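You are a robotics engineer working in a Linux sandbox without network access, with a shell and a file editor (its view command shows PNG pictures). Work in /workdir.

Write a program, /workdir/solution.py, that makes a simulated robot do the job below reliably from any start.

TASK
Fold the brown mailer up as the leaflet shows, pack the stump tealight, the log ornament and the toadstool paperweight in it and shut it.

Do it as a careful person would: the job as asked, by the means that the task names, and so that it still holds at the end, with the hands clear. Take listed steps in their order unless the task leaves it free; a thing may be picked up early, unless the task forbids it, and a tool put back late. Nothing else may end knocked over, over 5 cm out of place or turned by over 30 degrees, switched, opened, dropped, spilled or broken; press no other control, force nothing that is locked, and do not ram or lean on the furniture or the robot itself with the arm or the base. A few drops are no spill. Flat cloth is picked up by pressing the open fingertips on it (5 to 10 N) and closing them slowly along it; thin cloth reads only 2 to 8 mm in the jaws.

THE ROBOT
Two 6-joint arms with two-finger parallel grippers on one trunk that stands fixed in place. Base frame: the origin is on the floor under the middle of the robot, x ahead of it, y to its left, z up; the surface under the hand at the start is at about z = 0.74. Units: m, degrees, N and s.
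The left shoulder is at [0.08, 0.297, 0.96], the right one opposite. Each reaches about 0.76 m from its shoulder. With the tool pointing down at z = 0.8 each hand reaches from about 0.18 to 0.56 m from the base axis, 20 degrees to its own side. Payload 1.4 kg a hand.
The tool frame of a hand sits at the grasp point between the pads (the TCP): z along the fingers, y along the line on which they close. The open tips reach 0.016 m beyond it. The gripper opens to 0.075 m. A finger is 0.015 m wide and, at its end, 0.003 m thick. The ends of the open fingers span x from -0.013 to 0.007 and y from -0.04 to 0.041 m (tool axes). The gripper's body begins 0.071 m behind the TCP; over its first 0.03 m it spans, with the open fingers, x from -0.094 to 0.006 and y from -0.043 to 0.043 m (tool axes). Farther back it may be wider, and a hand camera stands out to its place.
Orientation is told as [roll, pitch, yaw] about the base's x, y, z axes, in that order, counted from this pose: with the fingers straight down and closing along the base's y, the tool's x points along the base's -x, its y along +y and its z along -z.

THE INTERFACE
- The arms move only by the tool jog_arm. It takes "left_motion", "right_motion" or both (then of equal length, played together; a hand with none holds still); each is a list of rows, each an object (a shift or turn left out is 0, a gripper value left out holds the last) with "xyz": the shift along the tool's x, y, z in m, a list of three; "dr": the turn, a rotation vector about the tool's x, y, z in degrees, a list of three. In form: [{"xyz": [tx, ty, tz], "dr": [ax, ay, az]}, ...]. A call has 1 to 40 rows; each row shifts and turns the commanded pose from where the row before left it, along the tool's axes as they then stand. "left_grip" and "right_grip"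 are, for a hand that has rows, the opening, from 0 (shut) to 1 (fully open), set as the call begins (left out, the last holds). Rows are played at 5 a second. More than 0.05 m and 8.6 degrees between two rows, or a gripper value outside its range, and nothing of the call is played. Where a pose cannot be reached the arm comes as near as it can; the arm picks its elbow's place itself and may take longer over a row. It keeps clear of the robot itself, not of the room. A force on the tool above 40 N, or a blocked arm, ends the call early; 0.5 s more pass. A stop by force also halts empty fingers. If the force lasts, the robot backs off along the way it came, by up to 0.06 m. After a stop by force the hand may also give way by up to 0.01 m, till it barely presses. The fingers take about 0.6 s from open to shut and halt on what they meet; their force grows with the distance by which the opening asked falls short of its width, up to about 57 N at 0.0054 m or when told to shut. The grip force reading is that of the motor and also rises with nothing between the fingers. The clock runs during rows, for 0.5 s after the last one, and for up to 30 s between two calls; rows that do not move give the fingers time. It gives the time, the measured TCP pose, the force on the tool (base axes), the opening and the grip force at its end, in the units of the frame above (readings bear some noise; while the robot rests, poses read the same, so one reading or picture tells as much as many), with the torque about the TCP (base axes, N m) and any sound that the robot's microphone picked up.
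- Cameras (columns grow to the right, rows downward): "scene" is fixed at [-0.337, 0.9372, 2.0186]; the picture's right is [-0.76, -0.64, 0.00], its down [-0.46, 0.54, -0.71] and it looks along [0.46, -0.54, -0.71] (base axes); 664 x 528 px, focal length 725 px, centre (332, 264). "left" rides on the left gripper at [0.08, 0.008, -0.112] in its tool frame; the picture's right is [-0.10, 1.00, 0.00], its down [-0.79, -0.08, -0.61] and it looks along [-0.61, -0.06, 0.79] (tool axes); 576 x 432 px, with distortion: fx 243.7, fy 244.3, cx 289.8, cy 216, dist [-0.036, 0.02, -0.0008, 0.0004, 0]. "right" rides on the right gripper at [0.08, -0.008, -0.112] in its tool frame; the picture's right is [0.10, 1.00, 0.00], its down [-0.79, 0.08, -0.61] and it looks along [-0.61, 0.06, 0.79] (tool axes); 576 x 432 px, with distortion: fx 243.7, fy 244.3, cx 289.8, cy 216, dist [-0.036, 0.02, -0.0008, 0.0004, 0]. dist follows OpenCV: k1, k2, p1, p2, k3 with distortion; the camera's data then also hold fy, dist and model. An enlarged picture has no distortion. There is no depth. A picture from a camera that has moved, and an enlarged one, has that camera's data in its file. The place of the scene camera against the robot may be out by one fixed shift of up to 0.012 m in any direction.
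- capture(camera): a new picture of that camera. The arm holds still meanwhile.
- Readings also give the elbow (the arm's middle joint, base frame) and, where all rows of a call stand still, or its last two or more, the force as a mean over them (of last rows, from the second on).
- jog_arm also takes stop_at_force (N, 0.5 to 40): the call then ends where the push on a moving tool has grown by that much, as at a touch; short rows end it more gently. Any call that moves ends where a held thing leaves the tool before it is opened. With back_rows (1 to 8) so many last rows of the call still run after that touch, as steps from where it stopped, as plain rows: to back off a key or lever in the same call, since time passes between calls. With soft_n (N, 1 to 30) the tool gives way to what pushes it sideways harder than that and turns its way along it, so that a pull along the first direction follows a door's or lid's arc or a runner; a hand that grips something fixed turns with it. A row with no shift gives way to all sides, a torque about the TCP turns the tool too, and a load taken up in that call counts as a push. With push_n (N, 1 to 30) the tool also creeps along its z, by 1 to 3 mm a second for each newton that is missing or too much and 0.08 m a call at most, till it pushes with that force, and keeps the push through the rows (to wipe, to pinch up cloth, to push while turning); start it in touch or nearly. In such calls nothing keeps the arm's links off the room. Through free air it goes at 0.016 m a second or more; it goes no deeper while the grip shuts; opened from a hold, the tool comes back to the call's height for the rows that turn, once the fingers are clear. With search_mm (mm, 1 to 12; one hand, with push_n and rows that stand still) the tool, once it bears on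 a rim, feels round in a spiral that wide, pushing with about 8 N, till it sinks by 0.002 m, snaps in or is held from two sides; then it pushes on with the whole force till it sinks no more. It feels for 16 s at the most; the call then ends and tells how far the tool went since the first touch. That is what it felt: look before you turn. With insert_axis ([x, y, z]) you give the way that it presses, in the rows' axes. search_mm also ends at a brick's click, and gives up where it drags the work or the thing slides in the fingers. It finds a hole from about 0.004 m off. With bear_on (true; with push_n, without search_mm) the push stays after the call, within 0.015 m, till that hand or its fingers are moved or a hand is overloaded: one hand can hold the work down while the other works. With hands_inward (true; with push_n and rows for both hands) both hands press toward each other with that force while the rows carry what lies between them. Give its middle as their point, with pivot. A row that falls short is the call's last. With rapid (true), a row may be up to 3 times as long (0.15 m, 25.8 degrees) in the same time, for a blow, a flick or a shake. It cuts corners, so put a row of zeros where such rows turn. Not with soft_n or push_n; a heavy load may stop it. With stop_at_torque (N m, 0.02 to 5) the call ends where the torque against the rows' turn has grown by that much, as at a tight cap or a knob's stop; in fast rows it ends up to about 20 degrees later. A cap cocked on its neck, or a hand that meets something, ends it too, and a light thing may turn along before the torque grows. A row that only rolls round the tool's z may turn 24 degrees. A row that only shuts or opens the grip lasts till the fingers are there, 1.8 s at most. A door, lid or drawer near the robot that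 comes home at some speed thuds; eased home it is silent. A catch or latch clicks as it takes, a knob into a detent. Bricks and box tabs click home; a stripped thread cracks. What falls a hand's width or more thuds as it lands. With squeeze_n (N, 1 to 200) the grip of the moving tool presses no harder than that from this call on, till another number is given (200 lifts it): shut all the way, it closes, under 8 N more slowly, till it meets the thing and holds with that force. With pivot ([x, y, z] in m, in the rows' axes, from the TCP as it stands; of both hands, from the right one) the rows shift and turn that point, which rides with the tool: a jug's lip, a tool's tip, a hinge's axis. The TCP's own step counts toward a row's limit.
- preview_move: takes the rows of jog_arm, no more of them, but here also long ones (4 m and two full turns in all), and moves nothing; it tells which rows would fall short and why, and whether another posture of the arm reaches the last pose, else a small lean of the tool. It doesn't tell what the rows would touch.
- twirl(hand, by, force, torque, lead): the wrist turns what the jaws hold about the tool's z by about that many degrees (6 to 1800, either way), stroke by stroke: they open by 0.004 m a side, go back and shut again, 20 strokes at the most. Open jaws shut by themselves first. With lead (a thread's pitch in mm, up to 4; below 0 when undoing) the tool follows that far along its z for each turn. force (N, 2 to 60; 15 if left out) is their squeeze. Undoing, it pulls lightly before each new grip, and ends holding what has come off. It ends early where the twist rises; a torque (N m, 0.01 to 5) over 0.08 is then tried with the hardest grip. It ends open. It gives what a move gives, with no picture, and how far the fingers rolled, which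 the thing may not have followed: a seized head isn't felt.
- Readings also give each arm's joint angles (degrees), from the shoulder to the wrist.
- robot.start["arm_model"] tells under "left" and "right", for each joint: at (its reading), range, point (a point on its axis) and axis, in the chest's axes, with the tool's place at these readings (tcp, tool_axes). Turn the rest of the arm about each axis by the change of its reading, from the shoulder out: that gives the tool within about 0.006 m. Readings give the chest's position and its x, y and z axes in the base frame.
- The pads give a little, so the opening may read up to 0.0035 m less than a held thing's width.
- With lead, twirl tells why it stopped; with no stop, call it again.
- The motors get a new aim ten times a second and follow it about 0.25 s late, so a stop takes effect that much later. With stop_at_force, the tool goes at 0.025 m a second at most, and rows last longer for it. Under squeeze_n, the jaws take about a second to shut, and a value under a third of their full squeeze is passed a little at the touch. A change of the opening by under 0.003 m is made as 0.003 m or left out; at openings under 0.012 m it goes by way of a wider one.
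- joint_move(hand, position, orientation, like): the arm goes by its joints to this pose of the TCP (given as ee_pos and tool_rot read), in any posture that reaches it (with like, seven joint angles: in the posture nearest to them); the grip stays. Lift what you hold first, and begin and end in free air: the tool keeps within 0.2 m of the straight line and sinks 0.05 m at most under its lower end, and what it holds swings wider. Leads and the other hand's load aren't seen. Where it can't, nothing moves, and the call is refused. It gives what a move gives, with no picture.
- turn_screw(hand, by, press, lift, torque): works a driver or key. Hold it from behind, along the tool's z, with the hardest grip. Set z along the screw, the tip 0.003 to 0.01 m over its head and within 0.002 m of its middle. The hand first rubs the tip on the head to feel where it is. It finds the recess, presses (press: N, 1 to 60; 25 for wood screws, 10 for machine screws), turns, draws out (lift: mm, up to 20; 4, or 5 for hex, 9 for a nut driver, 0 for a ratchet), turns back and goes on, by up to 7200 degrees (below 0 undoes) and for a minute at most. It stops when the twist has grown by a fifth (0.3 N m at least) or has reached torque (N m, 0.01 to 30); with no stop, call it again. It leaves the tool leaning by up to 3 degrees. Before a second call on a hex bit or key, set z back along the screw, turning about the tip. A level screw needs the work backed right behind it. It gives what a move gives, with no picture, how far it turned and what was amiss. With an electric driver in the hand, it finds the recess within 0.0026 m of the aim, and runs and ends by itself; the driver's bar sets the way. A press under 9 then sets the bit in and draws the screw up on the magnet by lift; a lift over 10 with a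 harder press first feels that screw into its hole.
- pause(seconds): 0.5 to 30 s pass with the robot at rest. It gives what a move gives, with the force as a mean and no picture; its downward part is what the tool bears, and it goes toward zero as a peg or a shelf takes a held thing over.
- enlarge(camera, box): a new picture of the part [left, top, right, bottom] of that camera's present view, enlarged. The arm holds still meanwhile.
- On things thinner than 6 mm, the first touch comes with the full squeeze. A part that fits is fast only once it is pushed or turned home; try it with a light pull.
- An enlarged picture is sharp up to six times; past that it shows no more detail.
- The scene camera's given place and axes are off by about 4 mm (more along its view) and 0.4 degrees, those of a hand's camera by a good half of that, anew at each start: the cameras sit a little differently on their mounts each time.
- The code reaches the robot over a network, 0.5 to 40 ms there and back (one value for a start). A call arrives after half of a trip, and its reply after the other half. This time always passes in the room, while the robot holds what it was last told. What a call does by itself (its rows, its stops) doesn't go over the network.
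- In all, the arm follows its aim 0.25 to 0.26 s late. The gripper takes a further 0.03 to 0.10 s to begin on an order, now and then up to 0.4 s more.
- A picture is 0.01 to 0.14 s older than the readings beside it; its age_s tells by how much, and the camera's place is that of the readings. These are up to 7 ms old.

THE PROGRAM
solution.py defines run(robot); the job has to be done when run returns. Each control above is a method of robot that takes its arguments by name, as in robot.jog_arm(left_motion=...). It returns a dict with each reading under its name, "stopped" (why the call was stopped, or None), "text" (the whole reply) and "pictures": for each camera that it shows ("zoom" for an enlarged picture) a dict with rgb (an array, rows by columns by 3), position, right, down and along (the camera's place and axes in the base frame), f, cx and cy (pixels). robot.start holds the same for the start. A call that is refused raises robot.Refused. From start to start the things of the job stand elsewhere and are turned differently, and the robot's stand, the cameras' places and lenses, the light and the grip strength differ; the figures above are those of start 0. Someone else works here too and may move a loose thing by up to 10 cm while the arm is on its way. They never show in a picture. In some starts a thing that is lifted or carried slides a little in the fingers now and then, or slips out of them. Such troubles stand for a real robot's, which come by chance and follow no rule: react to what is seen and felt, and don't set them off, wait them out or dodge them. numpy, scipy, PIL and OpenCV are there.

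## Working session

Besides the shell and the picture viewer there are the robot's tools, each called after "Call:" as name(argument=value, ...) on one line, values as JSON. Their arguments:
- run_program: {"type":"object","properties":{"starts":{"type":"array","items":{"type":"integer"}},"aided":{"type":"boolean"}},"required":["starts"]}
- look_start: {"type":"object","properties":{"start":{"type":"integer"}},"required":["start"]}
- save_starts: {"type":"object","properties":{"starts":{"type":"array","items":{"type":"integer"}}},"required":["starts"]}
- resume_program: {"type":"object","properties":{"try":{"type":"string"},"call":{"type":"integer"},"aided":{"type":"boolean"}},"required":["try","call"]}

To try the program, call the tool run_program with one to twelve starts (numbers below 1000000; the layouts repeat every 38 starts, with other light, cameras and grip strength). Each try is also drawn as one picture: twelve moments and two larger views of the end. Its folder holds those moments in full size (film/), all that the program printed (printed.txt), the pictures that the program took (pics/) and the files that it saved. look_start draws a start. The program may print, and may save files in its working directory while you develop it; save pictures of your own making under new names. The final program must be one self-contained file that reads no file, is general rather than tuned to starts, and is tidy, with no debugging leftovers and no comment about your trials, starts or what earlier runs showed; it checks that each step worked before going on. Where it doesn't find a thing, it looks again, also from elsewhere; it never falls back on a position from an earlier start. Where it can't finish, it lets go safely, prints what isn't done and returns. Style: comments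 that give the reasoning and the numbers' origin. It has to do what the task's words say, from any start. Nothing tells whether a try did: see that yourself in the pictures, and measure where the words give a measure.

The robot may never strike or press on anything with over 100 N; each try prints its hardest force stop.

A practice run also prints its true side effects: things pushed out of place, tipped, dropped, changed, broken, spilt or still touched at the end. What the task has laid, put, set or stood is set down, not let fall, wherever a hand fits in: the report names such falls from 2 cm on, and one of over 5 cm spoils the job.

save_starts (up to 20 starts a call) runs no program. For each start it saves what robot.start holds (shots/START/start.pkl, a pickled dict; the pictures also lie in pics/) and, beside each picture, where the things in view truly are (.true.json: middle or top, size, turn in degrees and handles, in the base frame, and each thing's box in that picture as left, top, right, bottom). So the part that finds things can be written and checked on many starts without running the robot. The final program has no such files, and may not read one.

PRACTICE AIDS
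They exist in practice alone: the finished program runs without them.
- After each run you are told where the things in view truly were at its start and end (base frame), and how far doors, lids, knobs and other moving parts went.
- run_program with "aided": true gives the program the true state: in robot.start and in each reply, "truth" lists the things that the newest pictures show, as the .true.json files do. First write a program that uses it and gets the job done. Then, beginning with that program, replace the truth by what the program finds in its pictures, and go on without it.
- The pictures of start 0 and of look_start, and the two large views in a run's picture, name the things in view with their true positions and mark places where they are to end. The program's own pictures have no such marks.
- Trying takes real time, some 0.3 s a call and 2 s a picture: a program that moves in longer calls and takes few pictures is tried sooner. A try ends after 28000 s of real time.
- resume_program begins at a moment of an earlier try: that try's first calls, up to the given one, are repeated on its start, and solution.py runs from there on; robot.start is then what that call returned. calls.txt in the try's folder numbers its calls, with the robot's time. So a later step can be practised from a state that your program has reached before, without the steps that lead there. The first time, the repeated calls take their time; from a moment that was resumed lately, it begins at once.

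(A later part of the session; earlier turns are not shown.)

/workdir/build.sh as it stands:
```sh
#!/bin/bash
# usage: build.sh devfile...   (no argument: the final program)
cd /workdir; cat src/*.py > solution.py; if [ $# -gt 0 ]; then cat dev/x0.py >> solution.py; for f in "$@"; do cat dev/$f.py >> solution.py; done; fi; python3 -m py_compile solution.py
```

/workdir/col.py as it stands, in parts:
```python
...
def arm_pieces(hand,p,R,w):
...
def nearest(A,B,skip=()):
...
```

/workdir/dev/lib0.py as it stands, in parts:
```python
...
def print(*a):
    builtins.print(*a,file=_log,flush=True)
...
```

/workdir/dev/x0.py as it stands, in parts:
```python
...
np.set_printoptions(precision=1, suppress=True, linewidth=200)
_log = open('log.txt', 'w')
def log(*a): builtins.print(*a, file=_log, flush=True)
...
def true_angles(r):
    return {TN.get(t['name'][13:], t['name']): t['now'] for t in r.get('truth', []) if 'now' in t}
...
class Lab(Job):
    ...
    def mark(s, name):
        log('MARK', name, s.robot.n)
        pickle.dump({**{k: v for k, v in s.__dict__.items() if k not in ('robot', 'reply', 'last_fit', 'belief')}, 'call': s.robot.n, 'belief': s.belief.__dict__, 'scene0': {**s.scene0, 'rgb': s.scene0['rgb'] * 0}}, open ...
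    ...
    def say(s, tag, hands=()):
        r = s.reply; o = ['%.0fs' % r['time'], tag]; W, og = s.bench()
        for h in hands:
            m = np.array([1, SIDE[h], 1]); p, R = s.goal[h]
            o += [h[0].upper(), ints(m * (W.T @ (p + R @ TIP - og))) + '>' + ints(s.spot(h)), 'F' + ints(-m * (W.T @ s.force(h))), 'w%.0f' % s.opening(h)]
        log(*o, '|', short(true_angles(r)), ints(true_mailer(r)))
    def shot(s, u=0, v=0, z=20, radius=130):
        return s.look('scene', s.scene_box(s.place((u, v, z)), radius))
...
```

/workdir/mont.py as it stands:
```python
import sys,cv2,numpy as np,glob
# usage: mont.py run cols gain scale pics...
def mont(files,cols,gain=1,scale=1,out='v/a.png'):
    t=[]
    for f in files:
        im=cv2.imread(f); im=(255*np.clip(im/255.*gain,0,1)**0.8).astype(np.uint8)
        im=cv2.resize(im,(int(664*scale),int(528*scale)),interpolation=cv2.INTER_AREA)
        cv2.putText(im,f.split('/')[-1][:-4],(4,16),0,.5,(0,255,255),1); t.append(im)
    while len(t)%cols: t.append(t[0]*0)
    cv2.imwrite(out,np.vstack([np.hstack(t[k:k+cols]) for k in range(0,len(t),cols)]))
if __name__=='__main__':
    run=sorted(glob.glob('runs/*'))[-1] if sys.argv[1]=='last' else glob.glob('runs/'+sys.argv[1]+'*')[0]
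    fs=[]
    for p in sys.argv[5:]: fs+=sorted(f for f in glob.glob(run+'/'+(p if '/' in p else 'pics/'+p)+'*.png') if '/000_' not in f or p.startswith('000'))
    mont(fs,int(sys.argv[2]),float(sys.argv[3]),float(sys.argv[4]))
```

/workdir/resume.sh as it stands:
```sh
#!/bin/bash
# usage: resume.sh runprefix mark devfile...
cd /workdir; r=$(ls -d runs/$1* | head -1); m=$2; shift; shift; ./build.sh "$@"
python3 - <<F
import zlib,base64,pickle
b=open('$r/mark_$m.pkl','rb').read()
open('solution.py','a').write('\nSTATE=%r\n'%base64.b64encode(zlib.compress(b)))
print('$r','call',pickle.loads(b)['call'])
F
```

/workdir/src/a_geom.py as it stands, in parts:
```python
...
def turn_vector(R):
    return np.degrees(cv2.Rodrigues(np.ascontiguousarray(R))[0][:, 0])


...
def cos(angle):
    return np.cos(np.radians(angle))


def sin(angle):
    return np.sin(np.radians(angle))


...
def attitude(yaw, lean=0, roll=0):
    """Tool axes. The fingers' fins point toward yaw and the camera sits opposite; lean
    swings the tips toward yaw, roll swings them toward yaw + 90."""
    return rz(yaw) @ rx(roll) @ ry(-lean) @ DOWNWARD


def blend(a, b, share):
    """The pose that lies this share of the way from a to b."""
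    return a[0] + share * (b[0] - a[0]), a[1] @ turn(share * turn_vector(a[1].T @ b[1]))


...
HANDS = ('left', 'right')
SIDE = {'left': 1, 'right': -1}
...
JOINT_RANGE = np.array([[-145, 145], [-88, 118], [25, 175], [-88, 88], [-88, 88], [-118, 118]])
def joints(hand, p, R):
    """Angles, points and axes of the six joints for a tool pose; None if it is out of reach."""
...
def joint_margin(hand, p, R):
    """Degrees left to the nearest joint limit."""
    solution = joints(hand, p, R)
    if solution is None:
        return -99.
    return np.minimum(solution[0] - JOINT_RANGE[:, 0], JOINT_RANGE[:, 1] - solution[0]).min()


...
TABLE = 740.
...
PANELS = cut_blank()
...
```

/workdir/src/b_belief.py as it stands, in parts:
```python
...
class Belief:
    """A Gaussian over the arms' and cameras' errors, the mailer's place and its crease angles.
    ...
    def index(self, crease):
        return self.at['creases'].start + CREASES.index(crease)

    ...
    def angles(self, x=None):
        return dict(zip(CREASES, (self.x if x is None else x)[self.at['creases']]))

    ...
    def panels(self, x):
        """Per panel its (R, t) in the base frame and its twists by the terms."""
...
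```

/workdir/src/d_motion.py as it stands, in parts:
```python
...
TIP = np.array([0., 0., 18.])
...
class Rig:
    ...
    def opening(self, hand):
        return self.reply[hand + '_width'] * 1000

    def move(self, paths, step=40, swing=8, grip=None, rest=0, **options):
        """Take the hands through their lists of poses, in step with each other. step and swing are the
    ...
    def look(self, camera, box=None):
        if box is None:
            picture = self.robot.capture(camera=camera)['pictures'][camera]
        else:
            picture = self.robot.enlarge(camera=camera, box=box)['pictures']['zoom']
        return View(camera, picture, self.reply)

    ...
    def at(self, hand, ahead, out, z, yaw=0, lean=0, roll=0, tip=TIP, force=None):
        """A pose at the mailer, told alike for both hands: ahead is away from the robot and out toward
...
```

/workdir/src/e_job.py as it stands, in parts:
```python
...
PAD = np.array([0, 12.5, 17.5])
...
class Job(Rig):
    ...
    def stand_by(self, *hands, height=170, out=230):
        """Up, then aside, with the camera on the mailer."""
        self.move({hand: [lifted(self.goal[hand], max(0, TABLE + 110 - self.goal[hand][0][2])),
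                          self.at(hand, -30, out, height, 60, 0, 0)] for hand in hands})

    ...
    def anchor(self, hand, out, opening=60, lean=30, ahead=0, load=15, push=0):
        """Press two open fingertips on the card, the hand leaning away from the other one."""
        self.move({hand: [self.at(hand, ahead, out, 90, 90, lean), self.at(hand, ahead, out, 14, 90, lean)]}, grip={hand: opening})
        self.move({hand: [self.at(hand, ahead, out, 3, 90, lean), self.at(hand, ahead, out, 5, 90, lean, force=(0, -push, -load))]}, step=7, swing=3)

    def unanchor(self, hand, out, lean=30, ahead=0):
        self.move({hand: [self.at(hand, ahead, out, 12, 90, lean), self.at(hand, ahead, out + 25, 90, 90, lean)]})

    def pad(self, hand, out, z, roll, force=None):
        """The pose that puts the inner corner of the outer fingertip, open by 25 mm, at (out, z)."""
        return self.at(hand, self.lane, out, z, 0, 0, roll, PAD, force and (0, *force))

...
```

Call:
resume_program(try="021_start22", call=49, aided=true)

```text
start 22: the program ran to its end; ended at 125 s after 37 calls; force stops 0; side effects: none; picture: runs/028_start22/film.png
truly, at the start (base frame, m): brown mailer middle [0.407, 0.004, 0.741], turned -101.0 degrees; stump tealight middle [0.324, 0.222, 0.75], turned 47.0 degrees; brown mailer inside top [0.411, 0.003, 0.743], turned -101.0 degrees; log ornament middle [0.447, 0.277, 0.75], turned -112.0 degrees; toadstool paperweight middle [0.598, -0.297, 0.75], turned -25.0 degrees; brown mailer left front ear middle [0.348, 0.131, 0.741], turned to -0.0 degrees (shut 90.0, open 0.0); brown mailer right front ear middle [0.304, -0.092, 0.741], turned to -0.0 degrees (shut 90.0, open 0.0); brown mailer front wall middle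 [0.325, 0.02, 0.741], turned to 0.0 degrees (shut 90.0, open 0.0); brown mailer left outer wall middle [0.43, 0.125, 0.741], turned to -0.0 degrees (shut 90.0, open 0.0); brown mailer left wall top middle [0.437, 0.157, 0.741], turned to 0.0 degrees (shut 90.0, open 0.0); brown mailer left inner wall middle [0.443, 0.189, 0.741], turned to 0.0 degrees (shut 90.0, open 0.0); brown mailer right outer wall middle [0.383, -0.117, 0.741], turned to -0.0 degrees (shut 90.0, open 0.0); brown mailer right wall top middle [0.377, -0.149, 0.741], turned to 0.0 degrees (shut 90.0, open 0.0); brown mailer right inner wall middle [0.371, -0.181, 0.741], turned to 0.0 degrees (shut 90.0, open 0.0); brown mailer left back ear middle [0.509, 0.1, 0.741], turned to 0.0 degrees (shut 90.0, open 0.0); brown mailer right back ear middle [0.466, -0.123, 0.741], turned to 0.0 degrees (shut 90.0, open 0.0)
truly, at the end (base frame, m): brown mailer middle [0.371, 0.032, 0.751], turned -176.0 degrees; stump tealight middle [0.333, 0.17, 0.75], turned 47.0 degrees; brown mailer inside top [0.371, 0.027, 0.752], turned -176.0 degrees; log ornament middle [0.447, 0.277, 0.75], turned -112.0 degrees; toadstool paperweight middle [0.598, -0.297, 0.75], turned -25.0 degrees; brown mailer front wall middle [0.366, 0.101, 0.784], turned to 45.1 degrees (shut 90.0, open 0.0); brown mailer right front ear middle [0.253, 0.093, 0.783], turned to 0.1 degrees (shut 90.0, open 0.0); brown mailer back wall middle [0.376, -0.051, 0.742], turned to 9.9 degrees (shut 90.0, open 0.0); brown mailer lid middle [0.381, -0.133, 0.742], turned to -0.2 degrees (shut 90.0, open 0.0); brown mailer right back ear middle [0.263, -0.057, 0.742], turned to 0.7 degrees (shut 90.0, open 0.0); brown mailer right lid wing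 middle [0.278, -0.14, 0.742], turned to 0.3 degrees (shut 90.0, open 0.0); brown mailer left front ear middle [0.48, 0.108, 0.783], turned to 0.1 degrees (shut 90.0, open 0.0); brown mailer right outer wall middle [0.248, 0.024, 0.75], turned to -1.5 degrees (shut 90.0, open 0.0); brown mailer tuck flap middle [0.387, -0.211, 0.742], turned to 0.0 degrees (shut 90.0, open 0.0); brown mailer left lid wing middle [0.485, -0.127, 0.742], turned to 0.1 degrees (shut 90.0, open 0.0); brown mailer left back ear middle [0.489, -0.042, 0.742], turned to 0.1 degrees (shut 90.0, open 0.0)
truly, parts that move: brown mailer left front ear turns from 90 (shut) to 0 (open) degrees: -0 at the start, -0 to 0.1 on the way, 0.1 at the end; brown mailer right front ear turns from 90 (shut) to 0 (open) degrees: -0 at the start, -0 to 0.1 on the way, 0.1 at the end; brown mailer front wall turns from 90 (shut) to 0 (open) degrees: 0 at the start, -0.1 to 88.5 on the way, 45.1 at the end; brown mailer left outer wall turns from 90 (shut) to 0 (open) degrees: -0 at the start, -0 to -0 on the way, 0 at the end; brown mailer left wall top turns from 90 (shut) to 0 (open) degrees: 0 at the start, 0 to 0 on the way, 0 at the end; brown mailer left inner wall turns from 90 (shut) to 0 (open) degrees: 0 at the start, 0 to 0 on the way, 0 at the end; brown mailer right outer wall turns from 90 (shut) to 0 (open) degrees: -0 at the start, -4.3 to -0 on the way, -1.5 at the end; brown mailer right wall top turns from 90 (shut) to 0 (open) degrees: 0 at the start, -1.3 to 0 on the way, -1.3 at the end
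```

```bash
cd /workdir && ./L 028 . ; python3 mont.py 028 3 1.3 0.6 '*'
```

```text
== /workdir/runs/028_start22
60s anchor:51 R (-74,102,-39)>(-25,74,4) F(2,-4,-21) w60 |  (371,31,-176,0)
63s engage:52 L (-28,107,16)>(-28,110,18) F(2,0,0) w25 |  (371,31,-176,0)
64s engage:53 L (-30,110,1)>(-29,110,6) F(0,-1,-4) w25 |  (371,31,-176,0)
66s engage:54 L (-23,74,15)>(-28,99,7) F(0,-6,-1) w26 |  (371,31,-176,0)
     66.0 [111.1   3.3] 0.0 -0.1 0.0 edge z 1.4
68s run:55 L (-22,68,49)>(-29,97,33) F(0,-6,1) w26 | back:8 front:3 (371,31,-176,8)
     67.8 [108.9  29.7] 8.0 3.0 8.0 edge z 27.8
70s run:56 L (-22,68,49)>(-29,97,34) F(0,-6,1) w26 | back:8 front:3 (371,31,-176,8)
     69.5 [108.9  29.9] 8.1 3.0 8.0 edge z 27.8
71s run:57 L (-22,68,49)>(-29,97,34) F(0,-7,1) w26 | back:8 front:3 (371,31,-176,8)
     71.3 [108.9  29.9] 8.1 3.0 8.0 edge z 27.8
73s run:58 L (-22,68,49)>(-29,97,34) F(0,-7,1) w26 | back:8 front:3 (371,31,-176,8)
     73.0 [108.8  30. ] 8.1 3.1 8.0 edge z 27.9
75s run:59 L (-22,68,49)>(-29,97,34) F(0,-7,1) w26 | back:8 front:3 (371,31,-176,8)
     74.8 [108.8  30. ] 8.1 3.1 8.0 edge z 27.9
76s run:60 L (-22,68,49)>(-29,97,34) F(0,-7,1) w26 | back:8 front:3 (371,31,-176,8)
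     76.5 [108.8  30.1] 8.1 3.1 8.0 edge z 27.9
78s run:61 L (-28,120,64)>(-29,121,60) F(2,-1,0) w25 |  (371,31,-176,0)
78s engage:62 L (-28,107,16)>(-26,109,17) F(-2,0,0) w25 |  (371,31,-176,0)
80s engage:63 L (-30,110,1)>(-28,110,6) F(1,-1,-3) w25 |  (371,31,-176,0)
82s engage:64 L (-21,66,19)>(-28,99,7) F(-1,-6,-1) w26 |  (371,31,-176,0)
83s run:65 L (-27,28,121)>(-30,60,114) F(2,-8,-2) w26 | back:37 front:7 outer+:-4 (372,20,-176,37)
     83.3 [ 72.5 110.5] 37.4 7.4 37.0 edge z 107.8
86s run:67 L (-28,111,78)>(-30,112,77) F(-1,0,0) w25 | back:11 outer+:-2 (371,31,-176,11)
MARK tilted 68
87s run:69 L (-28,131,33)>(-30,130,38) F(3,2,-4) w45 | back:11 outer+:-2 (371,31,-176,11)
89s run:71 L (-28,80,23)>(-25,78,39) F(0,0,-6) w44 | back:11 outer+:-2 (371,31,-176,11)
92s run:72 | back:9 front:14 outer+:-2 (371,31,-176,9)
92s pinched L (-28,80,23)>(-28,79,29) F(0,-1,-2) w2 | back:9 front:14 outer+:-2 (371,31,-176,9)
94s unanchor:74 R (-28,97,90)>(-27,99,85) F(-1,-1,1) w60 | front:13 back:9 outer+:-2 (371,31,-176,9)
95s run:75 L (-29,81,3)>(-28,79,19) F(0,-1,-3) w2 | front:19 back:9 outer+:-2 (370,31,-176,3)
96s run:76 L (-30,80,8)>(-29,76,19) F(-1,0,-2) w2 | front:30 back:9 outer+:-2 (370,29,-176,2)
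97s run:77 L (-31,78,12)>(-28,73,22) F(-2,0,-1) w2 | front:42 back:9 outer+:-2 (370,29,-177,1)
98s run:78 L (-31,73,18)>(-30,67,25) F(3,0,-2) w2 | front:57 back:9 outer+:-2 (370,28,-176,0)
99s run:79 L (-31,66,21)>(-30,61,29) F(1,-1,-2) w2 | front:72 back:9 outer+:-2 (370,28,-177,0)
100s run:80 L (-30,57,22)>(-30,53,30) F(3,-4,-3) w2 | front:88 back:9 (371,28,-177,0)
MARK upright 81
122s run:83 L (-28,73,21)>(-28,75,23) F(0,1,-1) w2 | front:45 back:10 (371,32,-176,0)
124s run:84 | front:45 back:10 (371,31,-176,6)
124s run:85 L (-28,112,59)>(-30,113,57) F(1,1,3) w30 | front:45 back:10 (371,32,-176,10)
```

View /workdir/v/a.png

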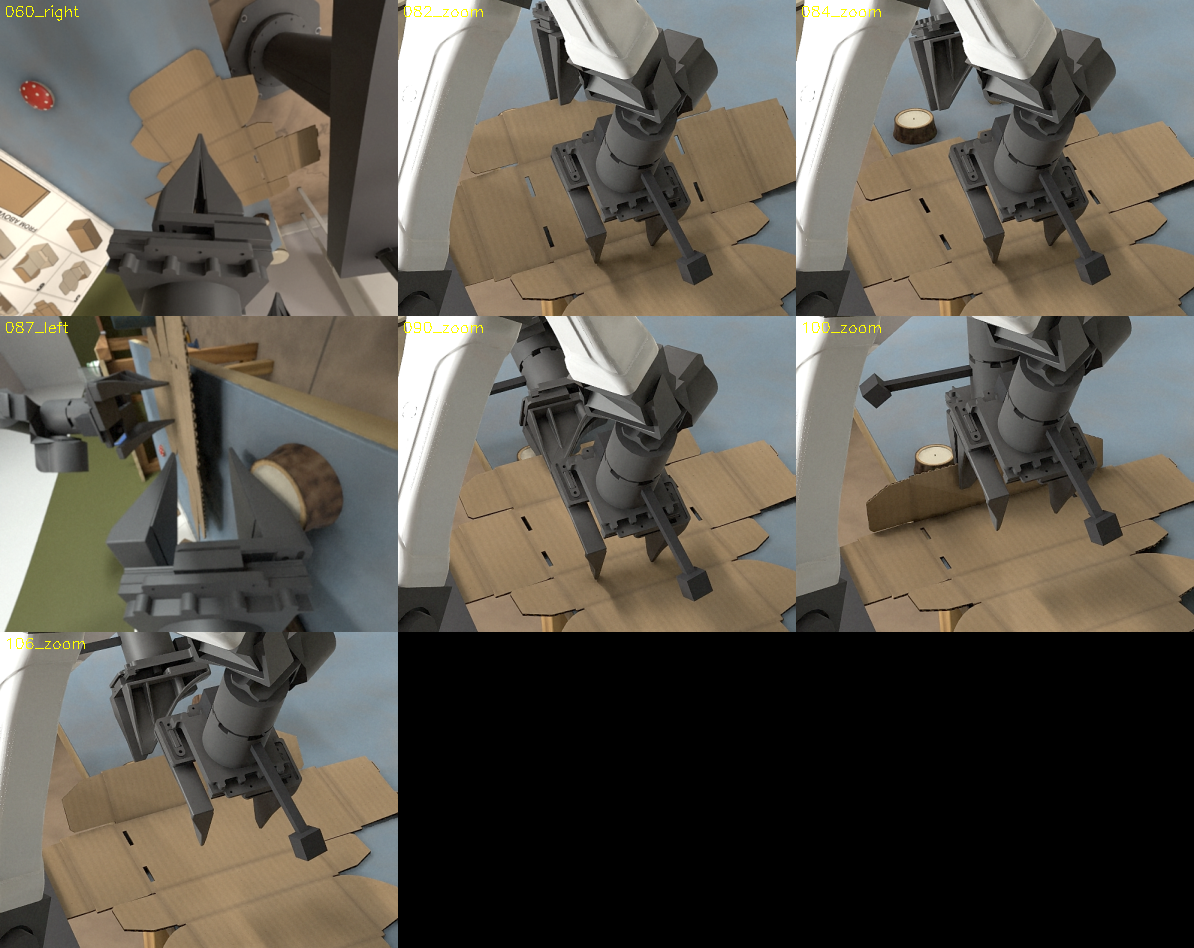

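```bash
cd /workdir && cat col.py; ls runs/028_start22/pics runs/028_start22/film
```

```text
import pickle,re,itertools
for f in('a_geom',): exec(open(f'/workdir/src/{f}.py').read())
np.set_printoptions(precision=1,suppress=True,linewidth=200)
from scipy.optimize import nnls
def cdist(A,B):
    "distance between convex hulls (0 if they meet), Gilbert/Wolfe with nnls"
    v=A.mean(0)-B.mean(0); S=[]
    for _ in range(25):
        w=A[np.argmin(A@v)]-B[np.argmax(B@v)]
        if S and v@v-v@w<1e-3*np.linalg.norm(v)+1e-6: break
        S.append(w); M=np.array(S); l=nnls(np.r_[M.T,np.full((1,len(S)),1e4)],np.r_[0,0,0,1e4])[0]; v=l@M/l.sum(); S=[s for s,k in zip(S,l) if k>0]
        if v@v<1e-4: return 0.
    return np.linalg.norm(v)
def cyl(cx,cy,r,z0,z1): return np.array([[cx+r*np.cos(a),cy+r*np.sin(a),z] for a in np.arange(12)*np.pi/6 for z in(z0,z1)])
def hand_pieces(hand,w):
    F=fingers(w); y=8*SIDE[hand]
    c=np.array([80,y,-112.]); al=np.array([-.61,-.06*y/8,.79]); r=np.array([-.1*y/8,1,0]); d=np.cross(al,r)
    return {'plate':(F[0],0),'tip+':(F[1],0),'root+':(F[2],0),'tip-':(F[3],0),'root-':(F[4],0),'motor':(cyl(-44,0,30,-135,-90),0),'nub':(block(-96,-73,-15,15,-115,-90),0),
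      'cam':(np.array([c+al*a+r*b+d*e for a in(0,-24) for b in(-12,12) for e in(-12,12)]),0),'stick':(np.array([c-al*12,[-15,0,-135.]]),5)}
def arm_pieces(hand,p,R,w):
    P={k:(v@R.T+p,r) for k,(v,r) in hand_pieces(hand,w).items()}
    q,pt,ax=joints(hand,p,R)
    P['j6']=(np.array([p+R@[-44,0,-140],p+R@[-44,0,-170]]),30)
    P['j5']=(np.array([pt[4]-ax[4]*5,pt[4]-ax[4]*45]),30)
    P['j4']=(np.array([pt[3]-ax[3]*10,pt[3]+ax[3]*10]),30)
    P['l4']=(np.array([pt[3],pt[4]-ax[4]*40]),28)
    P['fore']=(np.array([pt[3],pt[2]+60*np.cross(unit(pt[3]-pt[2]),ax[2])]),25)
    P['upper']=(pt[1:3],32)
    return P
def nearest(A,B,skip=()):
    best=(1e9,None,None); L=[]
    for a,(pa,ra) in A.items():
        ca=pa.mean(0); sa=np.linalg.norm(pa-ca,axis=1).max()+ra
        for b,(pb,rb) in B.items():
            if a in skip or b in skip or (a,b) in skip: continue
            cb=pb.mean(0); L.append((np.linalg.norm(ca-cb)-sa-np.linalg.norm(pb-cb,axis=1).max()-rb,a,b))
    for lo,a,b in sorted(L):
        if lo>best[0]: break
        d=cdist(A[a][0],B[b][0])-A[a][1]-B[b][1]
        if d<best[0]: best=(d,a,b)
    return best
if __name__=='__main__':
    D=pickle.load(open('runs/013_start25/probe.pkl','rb')); G={}; free=[]
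    for d in D:
        m=re.search(r'row (\d+): ([^;)]*)',d['text']); 
        def at(k): return nearest(*[arm_pieces(h,d['p'][h]-d['d']*SIDE[h]*3.6*k,d['R'][h],d['w']) for h in HANDS])
        if not m: free.append(round(at(39)[0])); continue
        k=int(m[1])
        if k==1 or 'other arm' not in m[2]: G.setdefault(m[2]+str(k==1),[]).append(round(at(0)[0])); continue
        x,a,b=at(k-1.5); G.setdefault('/'.join(sorted([a.strip('+-'),b.strip('+-')]))+(' open' if d['w']>9 else ''),[]).append(round(x))
    for k,v in sorted(G.items()): print(k,sorted(v))
    print('free',sorted(free))
runs/028_start22/film:
00_55s.png
01_61s.png
02_66s.png
03_71s.png
04_77s.png
05_82s.png
06_82s.png
07_87s.png
08_94s.png
09_100s.png
10_120s.png
11_125s.png

runs/028_start22/pics:
060_right.json
060_right.png
082_zoom.json
082_zoom.png
084_zoom.json
084_zoom.png
087_left.json
087_left.png
090_zoom.json
090_zoom.png
100_zoom.json
100_zoom.png
106_zoom.json
106_zoom.png
```

```bash
cd /workdir
cat > dev/y0.py <<'E'
TCP = np.zeros(3); L, R = HANDS
def truth(s, name, r=None):
    for t in (r or s.robot.start)['truth']:
        if t['name'].startswith(name): return np.array(t['centre']) * 1000, t['yaw']
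def shift_item(s, h, p, q, yaw=0):
    A = attitude(yaw); P = lambda xy, z: (np.array([*xy[:2], TABLE + z]) - A @ TIP, A)
    s.move({h: [P(p, 90), P(p, 35)]}, grip={h: 75}); s.move({h: [P(p, 4)]}, step=10)
    s.move({}, grip={h: 0}, rest=5, squeeze_n=15); log('item width', s.opening(h))
    s.move({h: [P(p, 14), P(q, 14)]}); s.move({h: [P(q, 3)]}, step=5); s.move({}, grip={h: 75}, rest=2); s.move({h: [P(q, 90)]})
def polar(s, h, crease, a, r, roll, tip=TIP, axial=0, normal=0, off=0):
    return s.at(h, s.lane, crease + r * cos(a) + off * sin(a), 1.5 + r * sin(a) - off * cos(a), 0, 0, roll, tip, (0, -axial * cos(a) - normal * sin(a), normal * cos(a) - axial * sin(a)))
def engage(s, h, E, push, roll=20):
    s.move({h: [s.pad(h, E + 20, 50, roll), s.pad(h, E + 7, 12, roll)]}, grip={h: 25})
    s.move({h: [s.pad(h, E + 7, 1, roll, (0, -2))]}, step=5)
    s.move({h: [s.pad(h, E, 1, roll, (-p, -d)) for p, d in ((3, 4), (6, 4), (push, 3), (push, 1))]}, step=8)
def moment(s, h): log('      M', s.reply[h + '_moment'])
def tilt_base(s):
    s.lane = -28
    s.anchor(R, 72, ahead=-28, load=22, push=5)
    engage(s, L, 112, 10)
    s.move({L: [polar(s, L, -54, a, 165, 20, PAD, 10, min(1.5, a / 6)) for a in (1, 4, 10, 20, 32, 45, 56)]}, step=45)
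    s.move({L: [polar(s, L, -54, a, 165, 20, PAD, f) for a, f in ((45, 5), (35, 3), (27, 0))] + [polar(s, L, -54, 27, 190, 30, PAD)]}, step=20)
def crease_front(s, a):
    s.move({L: [polar(s, L, -54, a, 205, 62, TCP)]}, grip={L: 40}); s.look(L)
    s.move({L: [polar(s, L, -54, a, 153, 62, TCP)]}, step=20)
    s.move({}, grip={L: 0}, rest=5, squeeze_n=30); s.say('pinched', [L])
    s.unanchor(R, 72, ahead=-28)
    s.move({L: [s.at(L, s.lane, 54 + 45 * cos(w), 1.5 + 45 * sin(w), 0, 0, 90 - w, TCP, (0, 0, -4)) for w in (30, 40, 52)]}, step=10)
    s.move({L: [polar(s, L, 54, 28, 45, 62, TCP)]}, step=10)
    s.move({}, grip={L: 25}, rest=2)
    s.move({L: [polar(s, L, 54, 28, 95, 62, TCP)]})
def hold(s, h, out, roll, load=22, push=0, high=70):
    s.move({h: [s.at(h, s.lane, out, high, 0, 0, roll), s.at(h, s.lane, out, 18, 0, 0, roll)]}, grip={h: 0})
    s.move({h: [s.at(h, s.lane, out, 3, 0, 0, roll), s.at(h, s.lane, out, 5, 0, 0, roll, force=(0, -push, -load))]}, step=7, swing=3)
def back_wall(s):
    s.lane = 0
    s.move({L: [s.at(L, 0, 120, 90, 0, 0, 45)]})
    hold(s, L, 30, 45, push=1)
    s.move({R: [s.at(R, 0, 150, 150, 45, 15, 20), s.at(R, 0, 310, 110, 0, 0, 45), s.at(R, 0, 295, 25, 0, 0, 45), s.at(R, 0, 250, 12, 0, 0, 45)]}, grip={R: 0}); s.look(R)
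    for path in (((15, 195), (30, 195)), ((45, 195), (60, 195), (75, 190)), ((85, 150), (90, 100)), ((92, 45),), ((105, 45), (125, 45))):
        s.move({R: [polar(s, R, 54, a, r, 45, off=3, normal=150 / r) for a, r in path]}, step=25)
    s.shot(0, 0, 80, 220)
    s.move({L: [s.at(L, 0, 30, 12, 0, 0, 45), s.at(L, 0, 100, 60, 0, 0, 45), s.at(L, 0, 220, 130, 0, 0, 30)]})
    for a, f in ((140, 3), (155, 3), (170, 4), (178, 5)):
        s.move({R: [polar(s, R, 54, a, 45, 35, off=3, normal=f)]}, step=12)
    s.shot(0, 0, 30, 220)
    s.move({R: [polar(s, R, 54, a, 45, 40, off=3) for a in (160, 135, 110, 85, 70)] + [s.at(R, 0, 140, 80, 0, 0, 40)]}, step=12)
def front_wall(s):
    s.move({R: [s.at(R, 0, 160, 250, 0, 0, 20), s.at(R, 30, -10, 250, 0, 0, 0), s.at(R, 30, -10, 100, 0, 0, 0)]})
    s.lane = 30; hold(s, R, 14, 5, push=1)
    s.lane = -40
    s.move({L: [s.at(L, s.lane, 135, 60, 0, 0, 48), s.at(L, s.lane, 125, 10, 0, 0, 48), s.at(L, s.lane, 97, 6, 0, 0, 48)]}, step=20); s.look(L)
    for path in ((15, 30), (45, 60), (75, 90), (110, 130), (150, 165), (178,)):
        s.move({L: [polar(s, L, 54, a, 43, 45, off=3, normal=3.5) for a in path]}, step=12)
    s.shot(0, 0, 30, 220)
    s.move({L: [polar(s, L, 54, a, 45, 45, off=3) for a in (160, 135, 110, 85, 70)] + [s.at(L, 0, 140, 80, 0, 0, 40)]}, step=12)
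    s.move({R: [s.at(R, 30, 10, 20), s.at(R, 30, -10, 100)]}); s.shot(0, 0, 30, 220)
E
cat > dev/y1.py <<'E'
def run(robot):
    s = Lab(robot); b = s.belief
    shift_item(s, L, (324, 222), (330, 400))
    s.stand_by(L)
    tilt_base(s); s.mark('tilted')
    a = true_angles(s.reply)['back']
    if a < 8: return
    crease_front(s, a); s.mark('creased')
    back_wall(s); s.mark('back')
    front_wall(s); s.mark('front')
E
./resume.sh 021_start22 p1 y0 y1
```

```text
runs/021_start22 call 49
```

Call:
resume_program(try="021_start22", call=49, aided=true)

```text
start 22: the program ran to its end; ended at 150 s after 57 calls; force stops 2, the hardest at 40 N; side effects: none; picture: runs/029_start22/film.png
truly, at the start (base frame, m): brown mailer middle [0.407, 0.004, 0.741], turned -101.0 degrees; stump tealight middle [0.324, 0.222, 0.75], turned 47.0 degrees; brown mailer inside top [0.411, 0.003, 0.743], turned -101.0 degrees; log ornament middle [0.447, 0.277, 0.75], turned -112.0 degrees; toadstool paperweight middle [0.598, -0.297, 0.75], turned -25.0 degrees; brown mailer left front ear middle [0.348, 0.131, 0.741], turned to -0.0 degrees (shut 90.0, open 0.0); brown mailer right front ear middle [0.304, -0.092, 0.741], turned to -0.0 degrees (shut 90.0, open 0.0); brown mailer front wall middle [0.325, 0.02, 0.741], turned to 0.0 degrees (shut 90.0, open 0.0); brown mailer left outer wall middle [0.43, 0.125, 0.741], turned to -0.0 degrees (shut 90.0, open 0.0); brown mailer left wall top middle [0.437, 0.157, 0.741], turned to 0.0 degrees (shut 90.0, open 0.0); brown mailer left inner wall middle [0.443, 0.189, 0.741], turned to 0.0 degrees (shut 90.0, open 0.0); brown mailer right outer wall middle [0.383, -0.117, 0.741], turned to -0.0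 degrees (shut 90.0, open 0.0); brown mailer right wall top middle [0.377, -0.149, 0.741], turned to 0.0 degrees (shut 90.0, open 0.0); brown mailer right inner wall middle [0.371, -0.181, 0.741], turned to 0.0 degrees (shut 90.0, open 0.0); brown mailer left back ear middle [0.509, 0.1, 0.741], turned to 0.0 degrees (shut 90.0, open 0.0); brown mailer right back ear middle [0.466, -0.123, 0.741], turned to 0.0 degrees (shut 90.0, open 0.0)
truly, at the end (base frame, m): brown mailer middle [0.39, -0.029, 0.741], turned -163.0 degrees; stump tealight middle [0.33, 0.395, 0.75], turned 48.0 degrees; brown mailer inside top [0.391, -0.033, 0.743], turned -163.0 degrees; log ornament middle [0.447, 0.277, 0.75], turned -112.0 degrees; toadstool paperweight middle [0.598, -0.297, 0.75], turned -25.0 degrees; brown mailer front wall middle [0.367, 0.045, 0.758], turned to 35.0 degrees (shut 90.0, open 0.0); brown mailer left front ear middle [0.476, 0.078, 0.758], turned to 0.1 degrees (shut 90.0, open 0.0); brown mailer left outer wall middle [0.508, 0.007, 0.742], turned to 0.2 degrees (shut 90.0, open 0.0); brown mailer left wall top middle [0.539, 0.017, 0.742], turned to 0.1 degrees (shut 90.0, open 0.0); brown mailer back wall middle [0.414, -0.107, 0.754], turned to 24.1 degrees (shut 90.0, open 0.0); brown mailer tuck flap middle [0.433, -0.165, 0.879], turned to 64.0 degrees (shut 90.0, open 0.0); brown mailer left back ear middle [0.523, -0.072, 0.753], turned to 0.1 degrees (shut 90.0, open 0.0); brown mailer lid middle [0.43, -0.156, 0.812], turned to 37.8 degrees (shut 90.0, open 0.0); brown mailer right front ear middle [0.259, 0.01, 0.758], turned to 0.1 degrees (shut 90.0, open 0.0); brown mailer left lid wing middle [0.529, -0.125, 0.812], turned to 0.1 degrees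 (shut 90.0, open 0.0); brown mailer left inner wall middle [0.57, 0.027, 0.742], turned to -0.0 degrees (shut 90.0, open 0.0)
truly, parts that move: brown mailer left front ear turns from 90 (shut) to 0 (open) degrees: -0 at the start, -0 to 0.1 on the way, 0.1 at the end; brown mailer right front ear turns from 90 (shut) to 0 (open) degrees: -0 at the start, -0 to 0.1 on the way, 0.1 at the end; brown mailer front wall turns from 90 (shut) to 0 (open) degrees: 0 at the start, -0.1 to 71.7 on the way, 35 at the end; brown mailer left outer wall turns from 90 (shut) to 0 (open) degrees: -0 at the start, -0 to 2.1 on the way, 0.2 at the end; brown mailer left wall top turns from 90 (shut) to 0 (open) degrees: 0 at the start, 0 to 0.1 on the way, 0.1 at the end; brown mailer left inner wall turns from 90 (shut) to 0 (open) degrees: 0 at the start, 0 to 0 on the way, -0 at the end; brown mailer right outer wall turns from 90 (shut) to 0 (open) degrees: -0 at the start, -9.3 to -0 on the way, 0 at the end; brown mailer right wall top turns from 90 (shut) to 0 (open) degrees: 0 at the start, -4 to 0 on the way, -1.2 at the end
```

```bash
cd /workdir && ./L 029 . ; python3 mont.py 029 3 1.3 0.6 '*'
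```

```text
== /workdir/runs/029_start22
59s shift_item:51 L (-46,191,4)>(-46,192,6) F(-1,0,-1) w75 |  (371,31,-176,0)
63s shift_item:52 |  (371,31,-176,0)
item width 46.9
65s shift_item:53 L (-28,368,14)>(-28,370,15) F(1,1,0) w47 |  (371,31,-176,0)
66s shift_item:54 L (-28,368,3)>(-29,370,5) F(1,0,-3) w47 |  (371,31,-176,0)
67s shift_item:55 |  (371,31,-176,0)
68s shift_item:56 L (-28,368,90)>(-28,369,88) F(-1,1,0) w75 |  (371,31,-176,0)
70s stand_by:57 L (-30,230,170)>(-32,232,167) F(2,-1,1) w75 |  (371,31,-176,0)
73s anchor:58 R (-28,72,14)>(-22,73,17) F(-1,0,-2) w60 |  (371,31,-176,0)
76s anchor:59 R (-76,97,-40)>(-26,73,4) F(0,-6,-24) w60 |  (371,31,-176,0)
78s engage:60 L (-28,107,16)>(-28,109,17) F(1,-1,0) w42 |  (371,31,-176,0)
79s engage:61 L (-30,110,1)>(-29,110,7) F(1,0,-5) w27 |  (371,31,-176,0)
81s engage:62 L (-21,62,21)>(-28,99,7) F(-1,-9,0) w24 |  (371,31,-176,0)
83s tilt_base:63 L (-29,9,133)>(-30,42,131) F(1,-9,-4) w24 | back:45 front:10 outer+:-9 top+:-4 (372,15,-176,45)
85s tilt_base:64 L (-28,104,94)>(-28,106,92) F(2,0,0) w24 | back:14 outer+:-2 (371,30,-176,14)
MARK tilted 64
87s crease_front:65 L (-28,129,42)>(-28,131,43) F(2,1,-2) w40 | back:14 outer+:-2 (371,30,-176,14)
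88s crease_front:67 L (-28,79,30)>(-27,80,33) F(0,0,-1) w40 | back:14 outer+:-2 (371,30,-176,14)
91s crease_front:68 | back:12 front:14 (371,31,-176,11)
91s pinched L (-28,79,30)>(-27,78,36) F(-1,0,-1) w2 | back:12 front:14 (371,31,-176,11)
93s unanchor:69 R (-28,97,90)>(-28,99,85) F(0,0,1) w60 | front:14 back:12 (371,30,-176,12)
95s crease_front:70 L (-32,77,12)>(-28,71,23) F(0,-2,-4) w2 | front:49 back:12 (370,29,-177,0)
96s crease_front:71 L (-28,78,14)>(-28,77,17) F(2,1,-2) w2 | front:27 back:13 (369,28,-176,1)
97s crease_front:72 | front:21 back:13 (369,28,-176,7)
98s crease_front:73 L (-28,122,38)>(-29,124,35) F(0,1,1) w26 | front:21 back:13 (369,28,-176,4)
MARK creased 73
99s back_wall:74 L (0,120,90)>(-1,122,89) F(1,0,2) w26 | front:21 back:13 (369,27,-176,13)
101s hold:75 L (0,30,18)>(0,30,21) F(0,-1,0) w0 | front:21 back:13 (369,28,-176,6)
104s hold:76 L (-34,75,-62)>(0,34,3) F(2,-2,-23) w0 | front:21 back:13 (369,28,-176,0)
109s back_wall:77 R (0,250,12)>(0,251,9) F(-2,-1,1) w0 | front:21 back:13 (369,28,-176,0)
110s back_wall:79 R (0,222,99)>(2,225,94) F(-2,-2,1) w0 | front:21 lid:4 back:29 (369,28,-176,0)
113s back_wall:80 R (0,104,186)>(2,108,182) F(1,-1,1) w0 | tuck:3 front:21 lid:10 back:67 (369,28,-176,0)
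114s back_wall:81 R (-1,53,104)>(2,58,105) F(0,-3,-1) w0 | lid:7 front:21 back:86 (369,28,-176,0)
115s back_wall:82 R (-1,46,52)>(2,51,59) F(0,-3,-4) w0 | front:21 back:97 (369,28,-176,0)
116s back_wall:83 R (-3,26,37)>(2,25,49) F(2,-2,-5) w0 | back:125 front:21 (369,28,-176,0)
119s back_wall:85 L (0,220,130)>(0,222,128) F(-3,0,0) w0 | back:124 front:21 (369,30,-176,0)
120s back_wall:86 R (-3,19,28)>(2,16,40) F(2,-2,-3) w0 | back:135 front:21 (368,32,-176,0)
121s back_wall:87 R (-4,16,15)>(3,10,37) F(2,-4,-7) w0 | back:138 be-:-3 front:21 be+:-3 (369,37,-176,0)
122s back_wall:88 R (-6,17,-2)>(4,3,34) F(1,-4,-8) w0 | back:140 be-:-7 front:21 be+:-7 (370,43,-176,0)
123s back_wall:89 R (-8,20,-13)>(5,2,32) F(3,-5,-12) w0 | back:142 be-:-11 front:21 be+:-11 (370,43,-176,0)
127s back_wall:91 R (0,140,80)>(0,140,77) F(2,1,0) w0 | back:78 front:21 (369,50,-176,0)
MARK back 91
   MARGIN right -99 [None]
   #92 jog_arm 14 right hand out of reach, approached as far as the arm can: row 8 (row 8: joint 4 at its end (1 is at the shoulder); short by 0.043 m and 5.0 degrees)
129s front_wall:92 R (12,91,248)>(12,91,248) F(5,-2,3) w0 | front:21 back:78 (369,50,-176,0)
131s hold:93 R (30,14,18)>(27,19,27) F(0,0,-4) w0 | back:42 lid:79 tuck:96 front:21 outer-:2 outer+:-6 (371,36,-176,42)
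134s hold:94 R (2,43,-67)>(26,19,0) F(0,-1,-21) w0 | back:18 lid:42 front:21 outer+:-2 tuck:64 (370,51,-176,0)
137s front_wall:95 L (-40,97,6)>(-39,106,5) F(0,-4,0) w0 | front:32 back:18 lid:41 outer+:-2 (370,50,-175,0)
139s front_wall:97 L (-38,84,32)>(-39,94,21) F(1,-2,3) w0 | front:47 back:18 lid:41 outer+:-2 (370,50,-175,2)
140s front_wall:98 L (-38,69,47)>(-40,85,31) F(-1,-6,2) w0 | front:56 back:18 lid:41 outer+:-2 (370,50,-175,4)
140s front_wall:99 L (-39,49,51)>(-48,72,30) F(2,-9,0) w0 | front:62 back:20 lid:40 (367,41,-171,3)
142s front_wall:100 L (-41,26,34)>(-56,53,21) F(4,-9,-5) w0 | front:72 back:22 lid:39 (364,31,-165,0)
   #101 jog_arm 4 stopped in row 4 (left hand): the force on the tool passed its limit at 40 N (the readings are from after the stop); the commanded pose is now the measured one
143s front_wall:101 L (-64,57,15)>(-64,57,15) F(0,-2,0) w0 | front:40 back:23 lid:38 (367,12,-163,4)
   #102 jog_arm 4 stopped in row 4 (left hand): the force on the tool passed its limit at 40 N (the readings are from after the stop); the commanded pose is now the measured one
145s front_wall:102 L (-41,16,2)>(-41,16,2) F(-1,-2,-1) w0 | front:36 back:24 lid:38 (390,-29,-163,1)
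149s front_wall:104 L (0,140,80)>(-2,139,80) F(1,1,1) w0 | front:35 back:24 lid:38 (390,-29,-163,0)
   MARGIN right -99 [None]
   #105 jog_arm 6 right hand out of reach, approached as far as the arm can: row 5 (row 5: joint 4 at its end (1 is at the shoulder); short by 0.015 m and 0.0 degrees)
150s front_wall:105 R (49,-1,138)>(49,-1,138) F(0,1,0) w0 | front:35 back:24 tuck:64 lid:38 (390,-29,-163,0)
MARK front 106
```

```bash
cd /workdir
cat > dry.py <<'E'
"""Dry run: an exact robot; reports joint margins and clearances of every move. usage: from dry import *; s=dry(x,y,yaw,angles)"""
import sys,glob,builtins
exec(open('/workdir/col.py').read().split("if __name__")[0])
for f in sorted(glob.glob('/workdir/src/*.py'))[1:]: exec(open(f).read())
exec(open('/workdir/dev/x0.py').read().replace("_log = open('log.txt', 'w')","_log = sys.stdout"))
def panel_pieces(b):
    out={}
    for n,(R,t,_) in b.panels(b.x).items():
        o=PANELS[n][3]; out[n]=(np.c_[o,np.zeros(len(o))]@R.T+t,1.5)
    return out
class Dry(Job):
    quiet=False; worst=None; skip=()
    def __init__(s,x,y,yaw,angles={}):
        s.belief=b=Belief(); b.x[:]=0; b.x[b.at['mailer']]=x,y,yaw; s.set(angles)
        s.goal={h:(np.array([300,400*SIDE[h],950.]),attitude(0)) for h in HANDS}; s.w={h:0 for h in HANDS}; s.t=0; s.n=0; s.trim={h:np.zeros(3) for h in HANDS}
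        s.reply={'time':0,'stopped':None,'text':''}; s.robot=s
    def set(s,angles):
        for k,v in angles.items(): s.belief.x[s.belief.index(k)]=v
    def pose(s,h): return s.goal[h]
    def opening(s,h): return s.w[h] or 2
    def force(s,h): return np.zeros(3)
    def look(s,*a): pass
    shot=mark=say=observe=look
    def pause(s,**k): pass
    def move(s,paths,step=40,swing=8,grip=None,rest=0,**o):
        s.w.update(grip or {}); rep={}; s.t+=.7+.2*rest
        def note(k,v,what):
            if k not in rep or v<rep[k][0]: rep[k]=(v,what)
        P=panel_pieces(s.belief); P={k:v for k,v in P.items() if not k.startswith(s.skip or '#')}
        for k in range(max([len(p) for p in paths.values()],default=0)):
            legs={h:(s.goal[h],paths[h][k] if k<len(paths.get(h,())) else s.goal[h]) for h in HANDS}
            s.t+=.2*max(1,np.ceil(max(max(np.linalg.norm(b[0]-a[0])/step,np.linalg.norm(turn_vector(a[1].T@b[1]))/swing) for a,b in legs.values())-.01))
            n=int(max(max(np.linalg.norm(b[0]-a[0])/25,np.linalg.norm(turn_vector(a[1].T@b[1]))/10) for a,b in legs.values()))+1
            for i in range(n):
                A={}
                for h,(a,b) in legs.items():
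                    p,R=blend(a,b,(i+1)/n); J=joints(h,p,R); tag='%s%d'%(h[0],k)
                    if J is None: note('joint',-99,tag); continue
                    A[h]=arm_pieces(h,p,R,s.w[h])
                    if h not in paths: continue
                    m=np.minimum(J[0]-JOINT_RANGE[:,0],JOINT_RANGE[:,1]-J[0]); note('joint',m.min(),tag+' J%d'%(m.argmin()+1))
                    d,pa,pb=nearest(A[h],P,skip=('tip+','tip-')); note('card',d,'%s %s/%s'%(tag,pa,pb))
                    for nm,(v,r) in A[h].items():
                        if nm in('upper','fore'): continue
                        if not nm.startswith('tip'): note('table',v[:,2].min()-r-TABLE,tag+' '+nm)
                        near=v[abs(v[:,1])<330]
                        if len(near): note('x',near[:,0].min()-r,tag+' '+nm)
                if len(A)==2:
                    d,pa,pb=nearest(A['left'],A['right']); note('arms',d,'%d %s/%s'%(k,pa,pb))
            for h in HANDS: s.goal[h]=legs[h][1]
        lim=dict(joint=8,card=8,table=22,x=205,arms=45); f=sys._getframe(1)
        bad=['%s %.0f (%s)'%(k,v,w) for k,(v,w) in rep.items() if v<lim[k]]
        if bad and not s.quiet: builtins.print('%s:%d'%(f.f_code.co_name,f.f_lineno),'; '.join(bad))
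        s.rep=rep
        return True
# commands under load lie beyond the true pose; the dry run checks the true poses
pressing=lambda hand,pose,point,force: pose
E
cat > t1.py <<'E'
exec(open('dry.py').read())
s=Dry(371,30,-180,{'back':78,'front':21}); R='right'
for yaw,lean,roll in ((0,0,0),(0,30,0),(0,45,0),(0,0,45),(0,30,30),(45,45,0),(30,50,0)):
    print(yaw,lean,roll,[round(joint_margin(R,*s.at(R,30,out,240,yaw,lean,roll))) for out in (200,120,40,-20)],[round(joint_margin(R,*s.at(R,30,-10,z,yaw,lean,roll))) for z in (200,150,100,5)])
for yaw,lean,roll in ((0,0,0),(0,15,0),(0,25,0),(0,15,-10),(0,15,10)):
  for ahead in (0,40):
    for out in (0,14):
        p=s.at(R,ahead,out,4,yaw,lean,roll); print(yaw,lean,roll,ahead,out,round(joint_margin(R,*p)),nearest(arm_pieces(R,*p,0),panel_pieces(s.belief),skip=('tip+','tip-')))
E
python3 t1.py
```

```text
0 0 0 [-1, -8, -99, -99] [-99, -99, 2, 21]
0 30 0 [39, 34, 27, 17] [30, 41, 51, 66]
0 45 0 [56, 54, 47, 39] [50, 53, 53, 53]
0 0 45 [15, 27, 36, 40] [48, 50, 50, 50]
0 30 30 [54, 58, 60, 58] [68, 64, 59, 55]
45 45 0 [57, 61, 63, 62] [71, 64, 59, 55]
30 50 0 [48, 54, 64, 68] [66, 59, 55, 52]
0 0 0 0 0 33 (np.float64(27.65980824544358), 'plate', 'lid')
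0 0 0 0 14 35 (np.float64(13.965741835170299), 'plate', 'lid')
0 0 0 40 0 21 (np.float64(27.659808245443575), 'plate', 'lid')
0 0 0 40 14 26 (np.float64(13.965741835170295), 'plate', 'lid')
0 15 0 0 0 52 (np.float64(26.727679173771605), 'plate', 'lid')
0 15 0 0 14 54 (np.float64(13.033612763498326), 'plate', 'lid')
0 15 0 40 0 48 (np.float64(26.727679173771598), 'plate', 'lid')
0 15 0 40 14 50 (np.float64(13.033612763498322), 'plate', 'lid')
0 25 0 0 0 65 (np.float64(25.258022314106668), 'j5', 'tuck')
0 25 0 0 14 67 (np.float64(11.763283419381057), 'plate', 'lid')
0 25 0 40 0 62 (np.float64(25.457349829654326), 'plate', 'lid')
0 25 0 40 14 64 (np.float64(11.763283419381054), 'plate', 'lid')
0 15 -10 0 0 38 (np.float64(42.50753975747539), 'plate', 'lid')
0 15 -10 0 14 40 (np.float64(28.81347334720211), 'plate', 'lid')
0 15 -10 40 0 32 (np.float64(42.50753975747538), 'plate', 'lid')
0 15 -10 40 14 36 (np.float64(28.81347334720211), 'plate', 'lid')
0 15 10 0 0 66 (np.float64(-3.6155787811623448), 'j5', 'tuck')
0 15 10 0 14 68 (np.float64(-16.57604022093307), 'j5', 'tuck')
0 15 10 40 0 61 (np.float64(-1.7220544917426146), 'j5', 'tuck')
0 15 10 40 14 63 (np.float64(-14.653475645494662), 'j5', 'tuck')
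```

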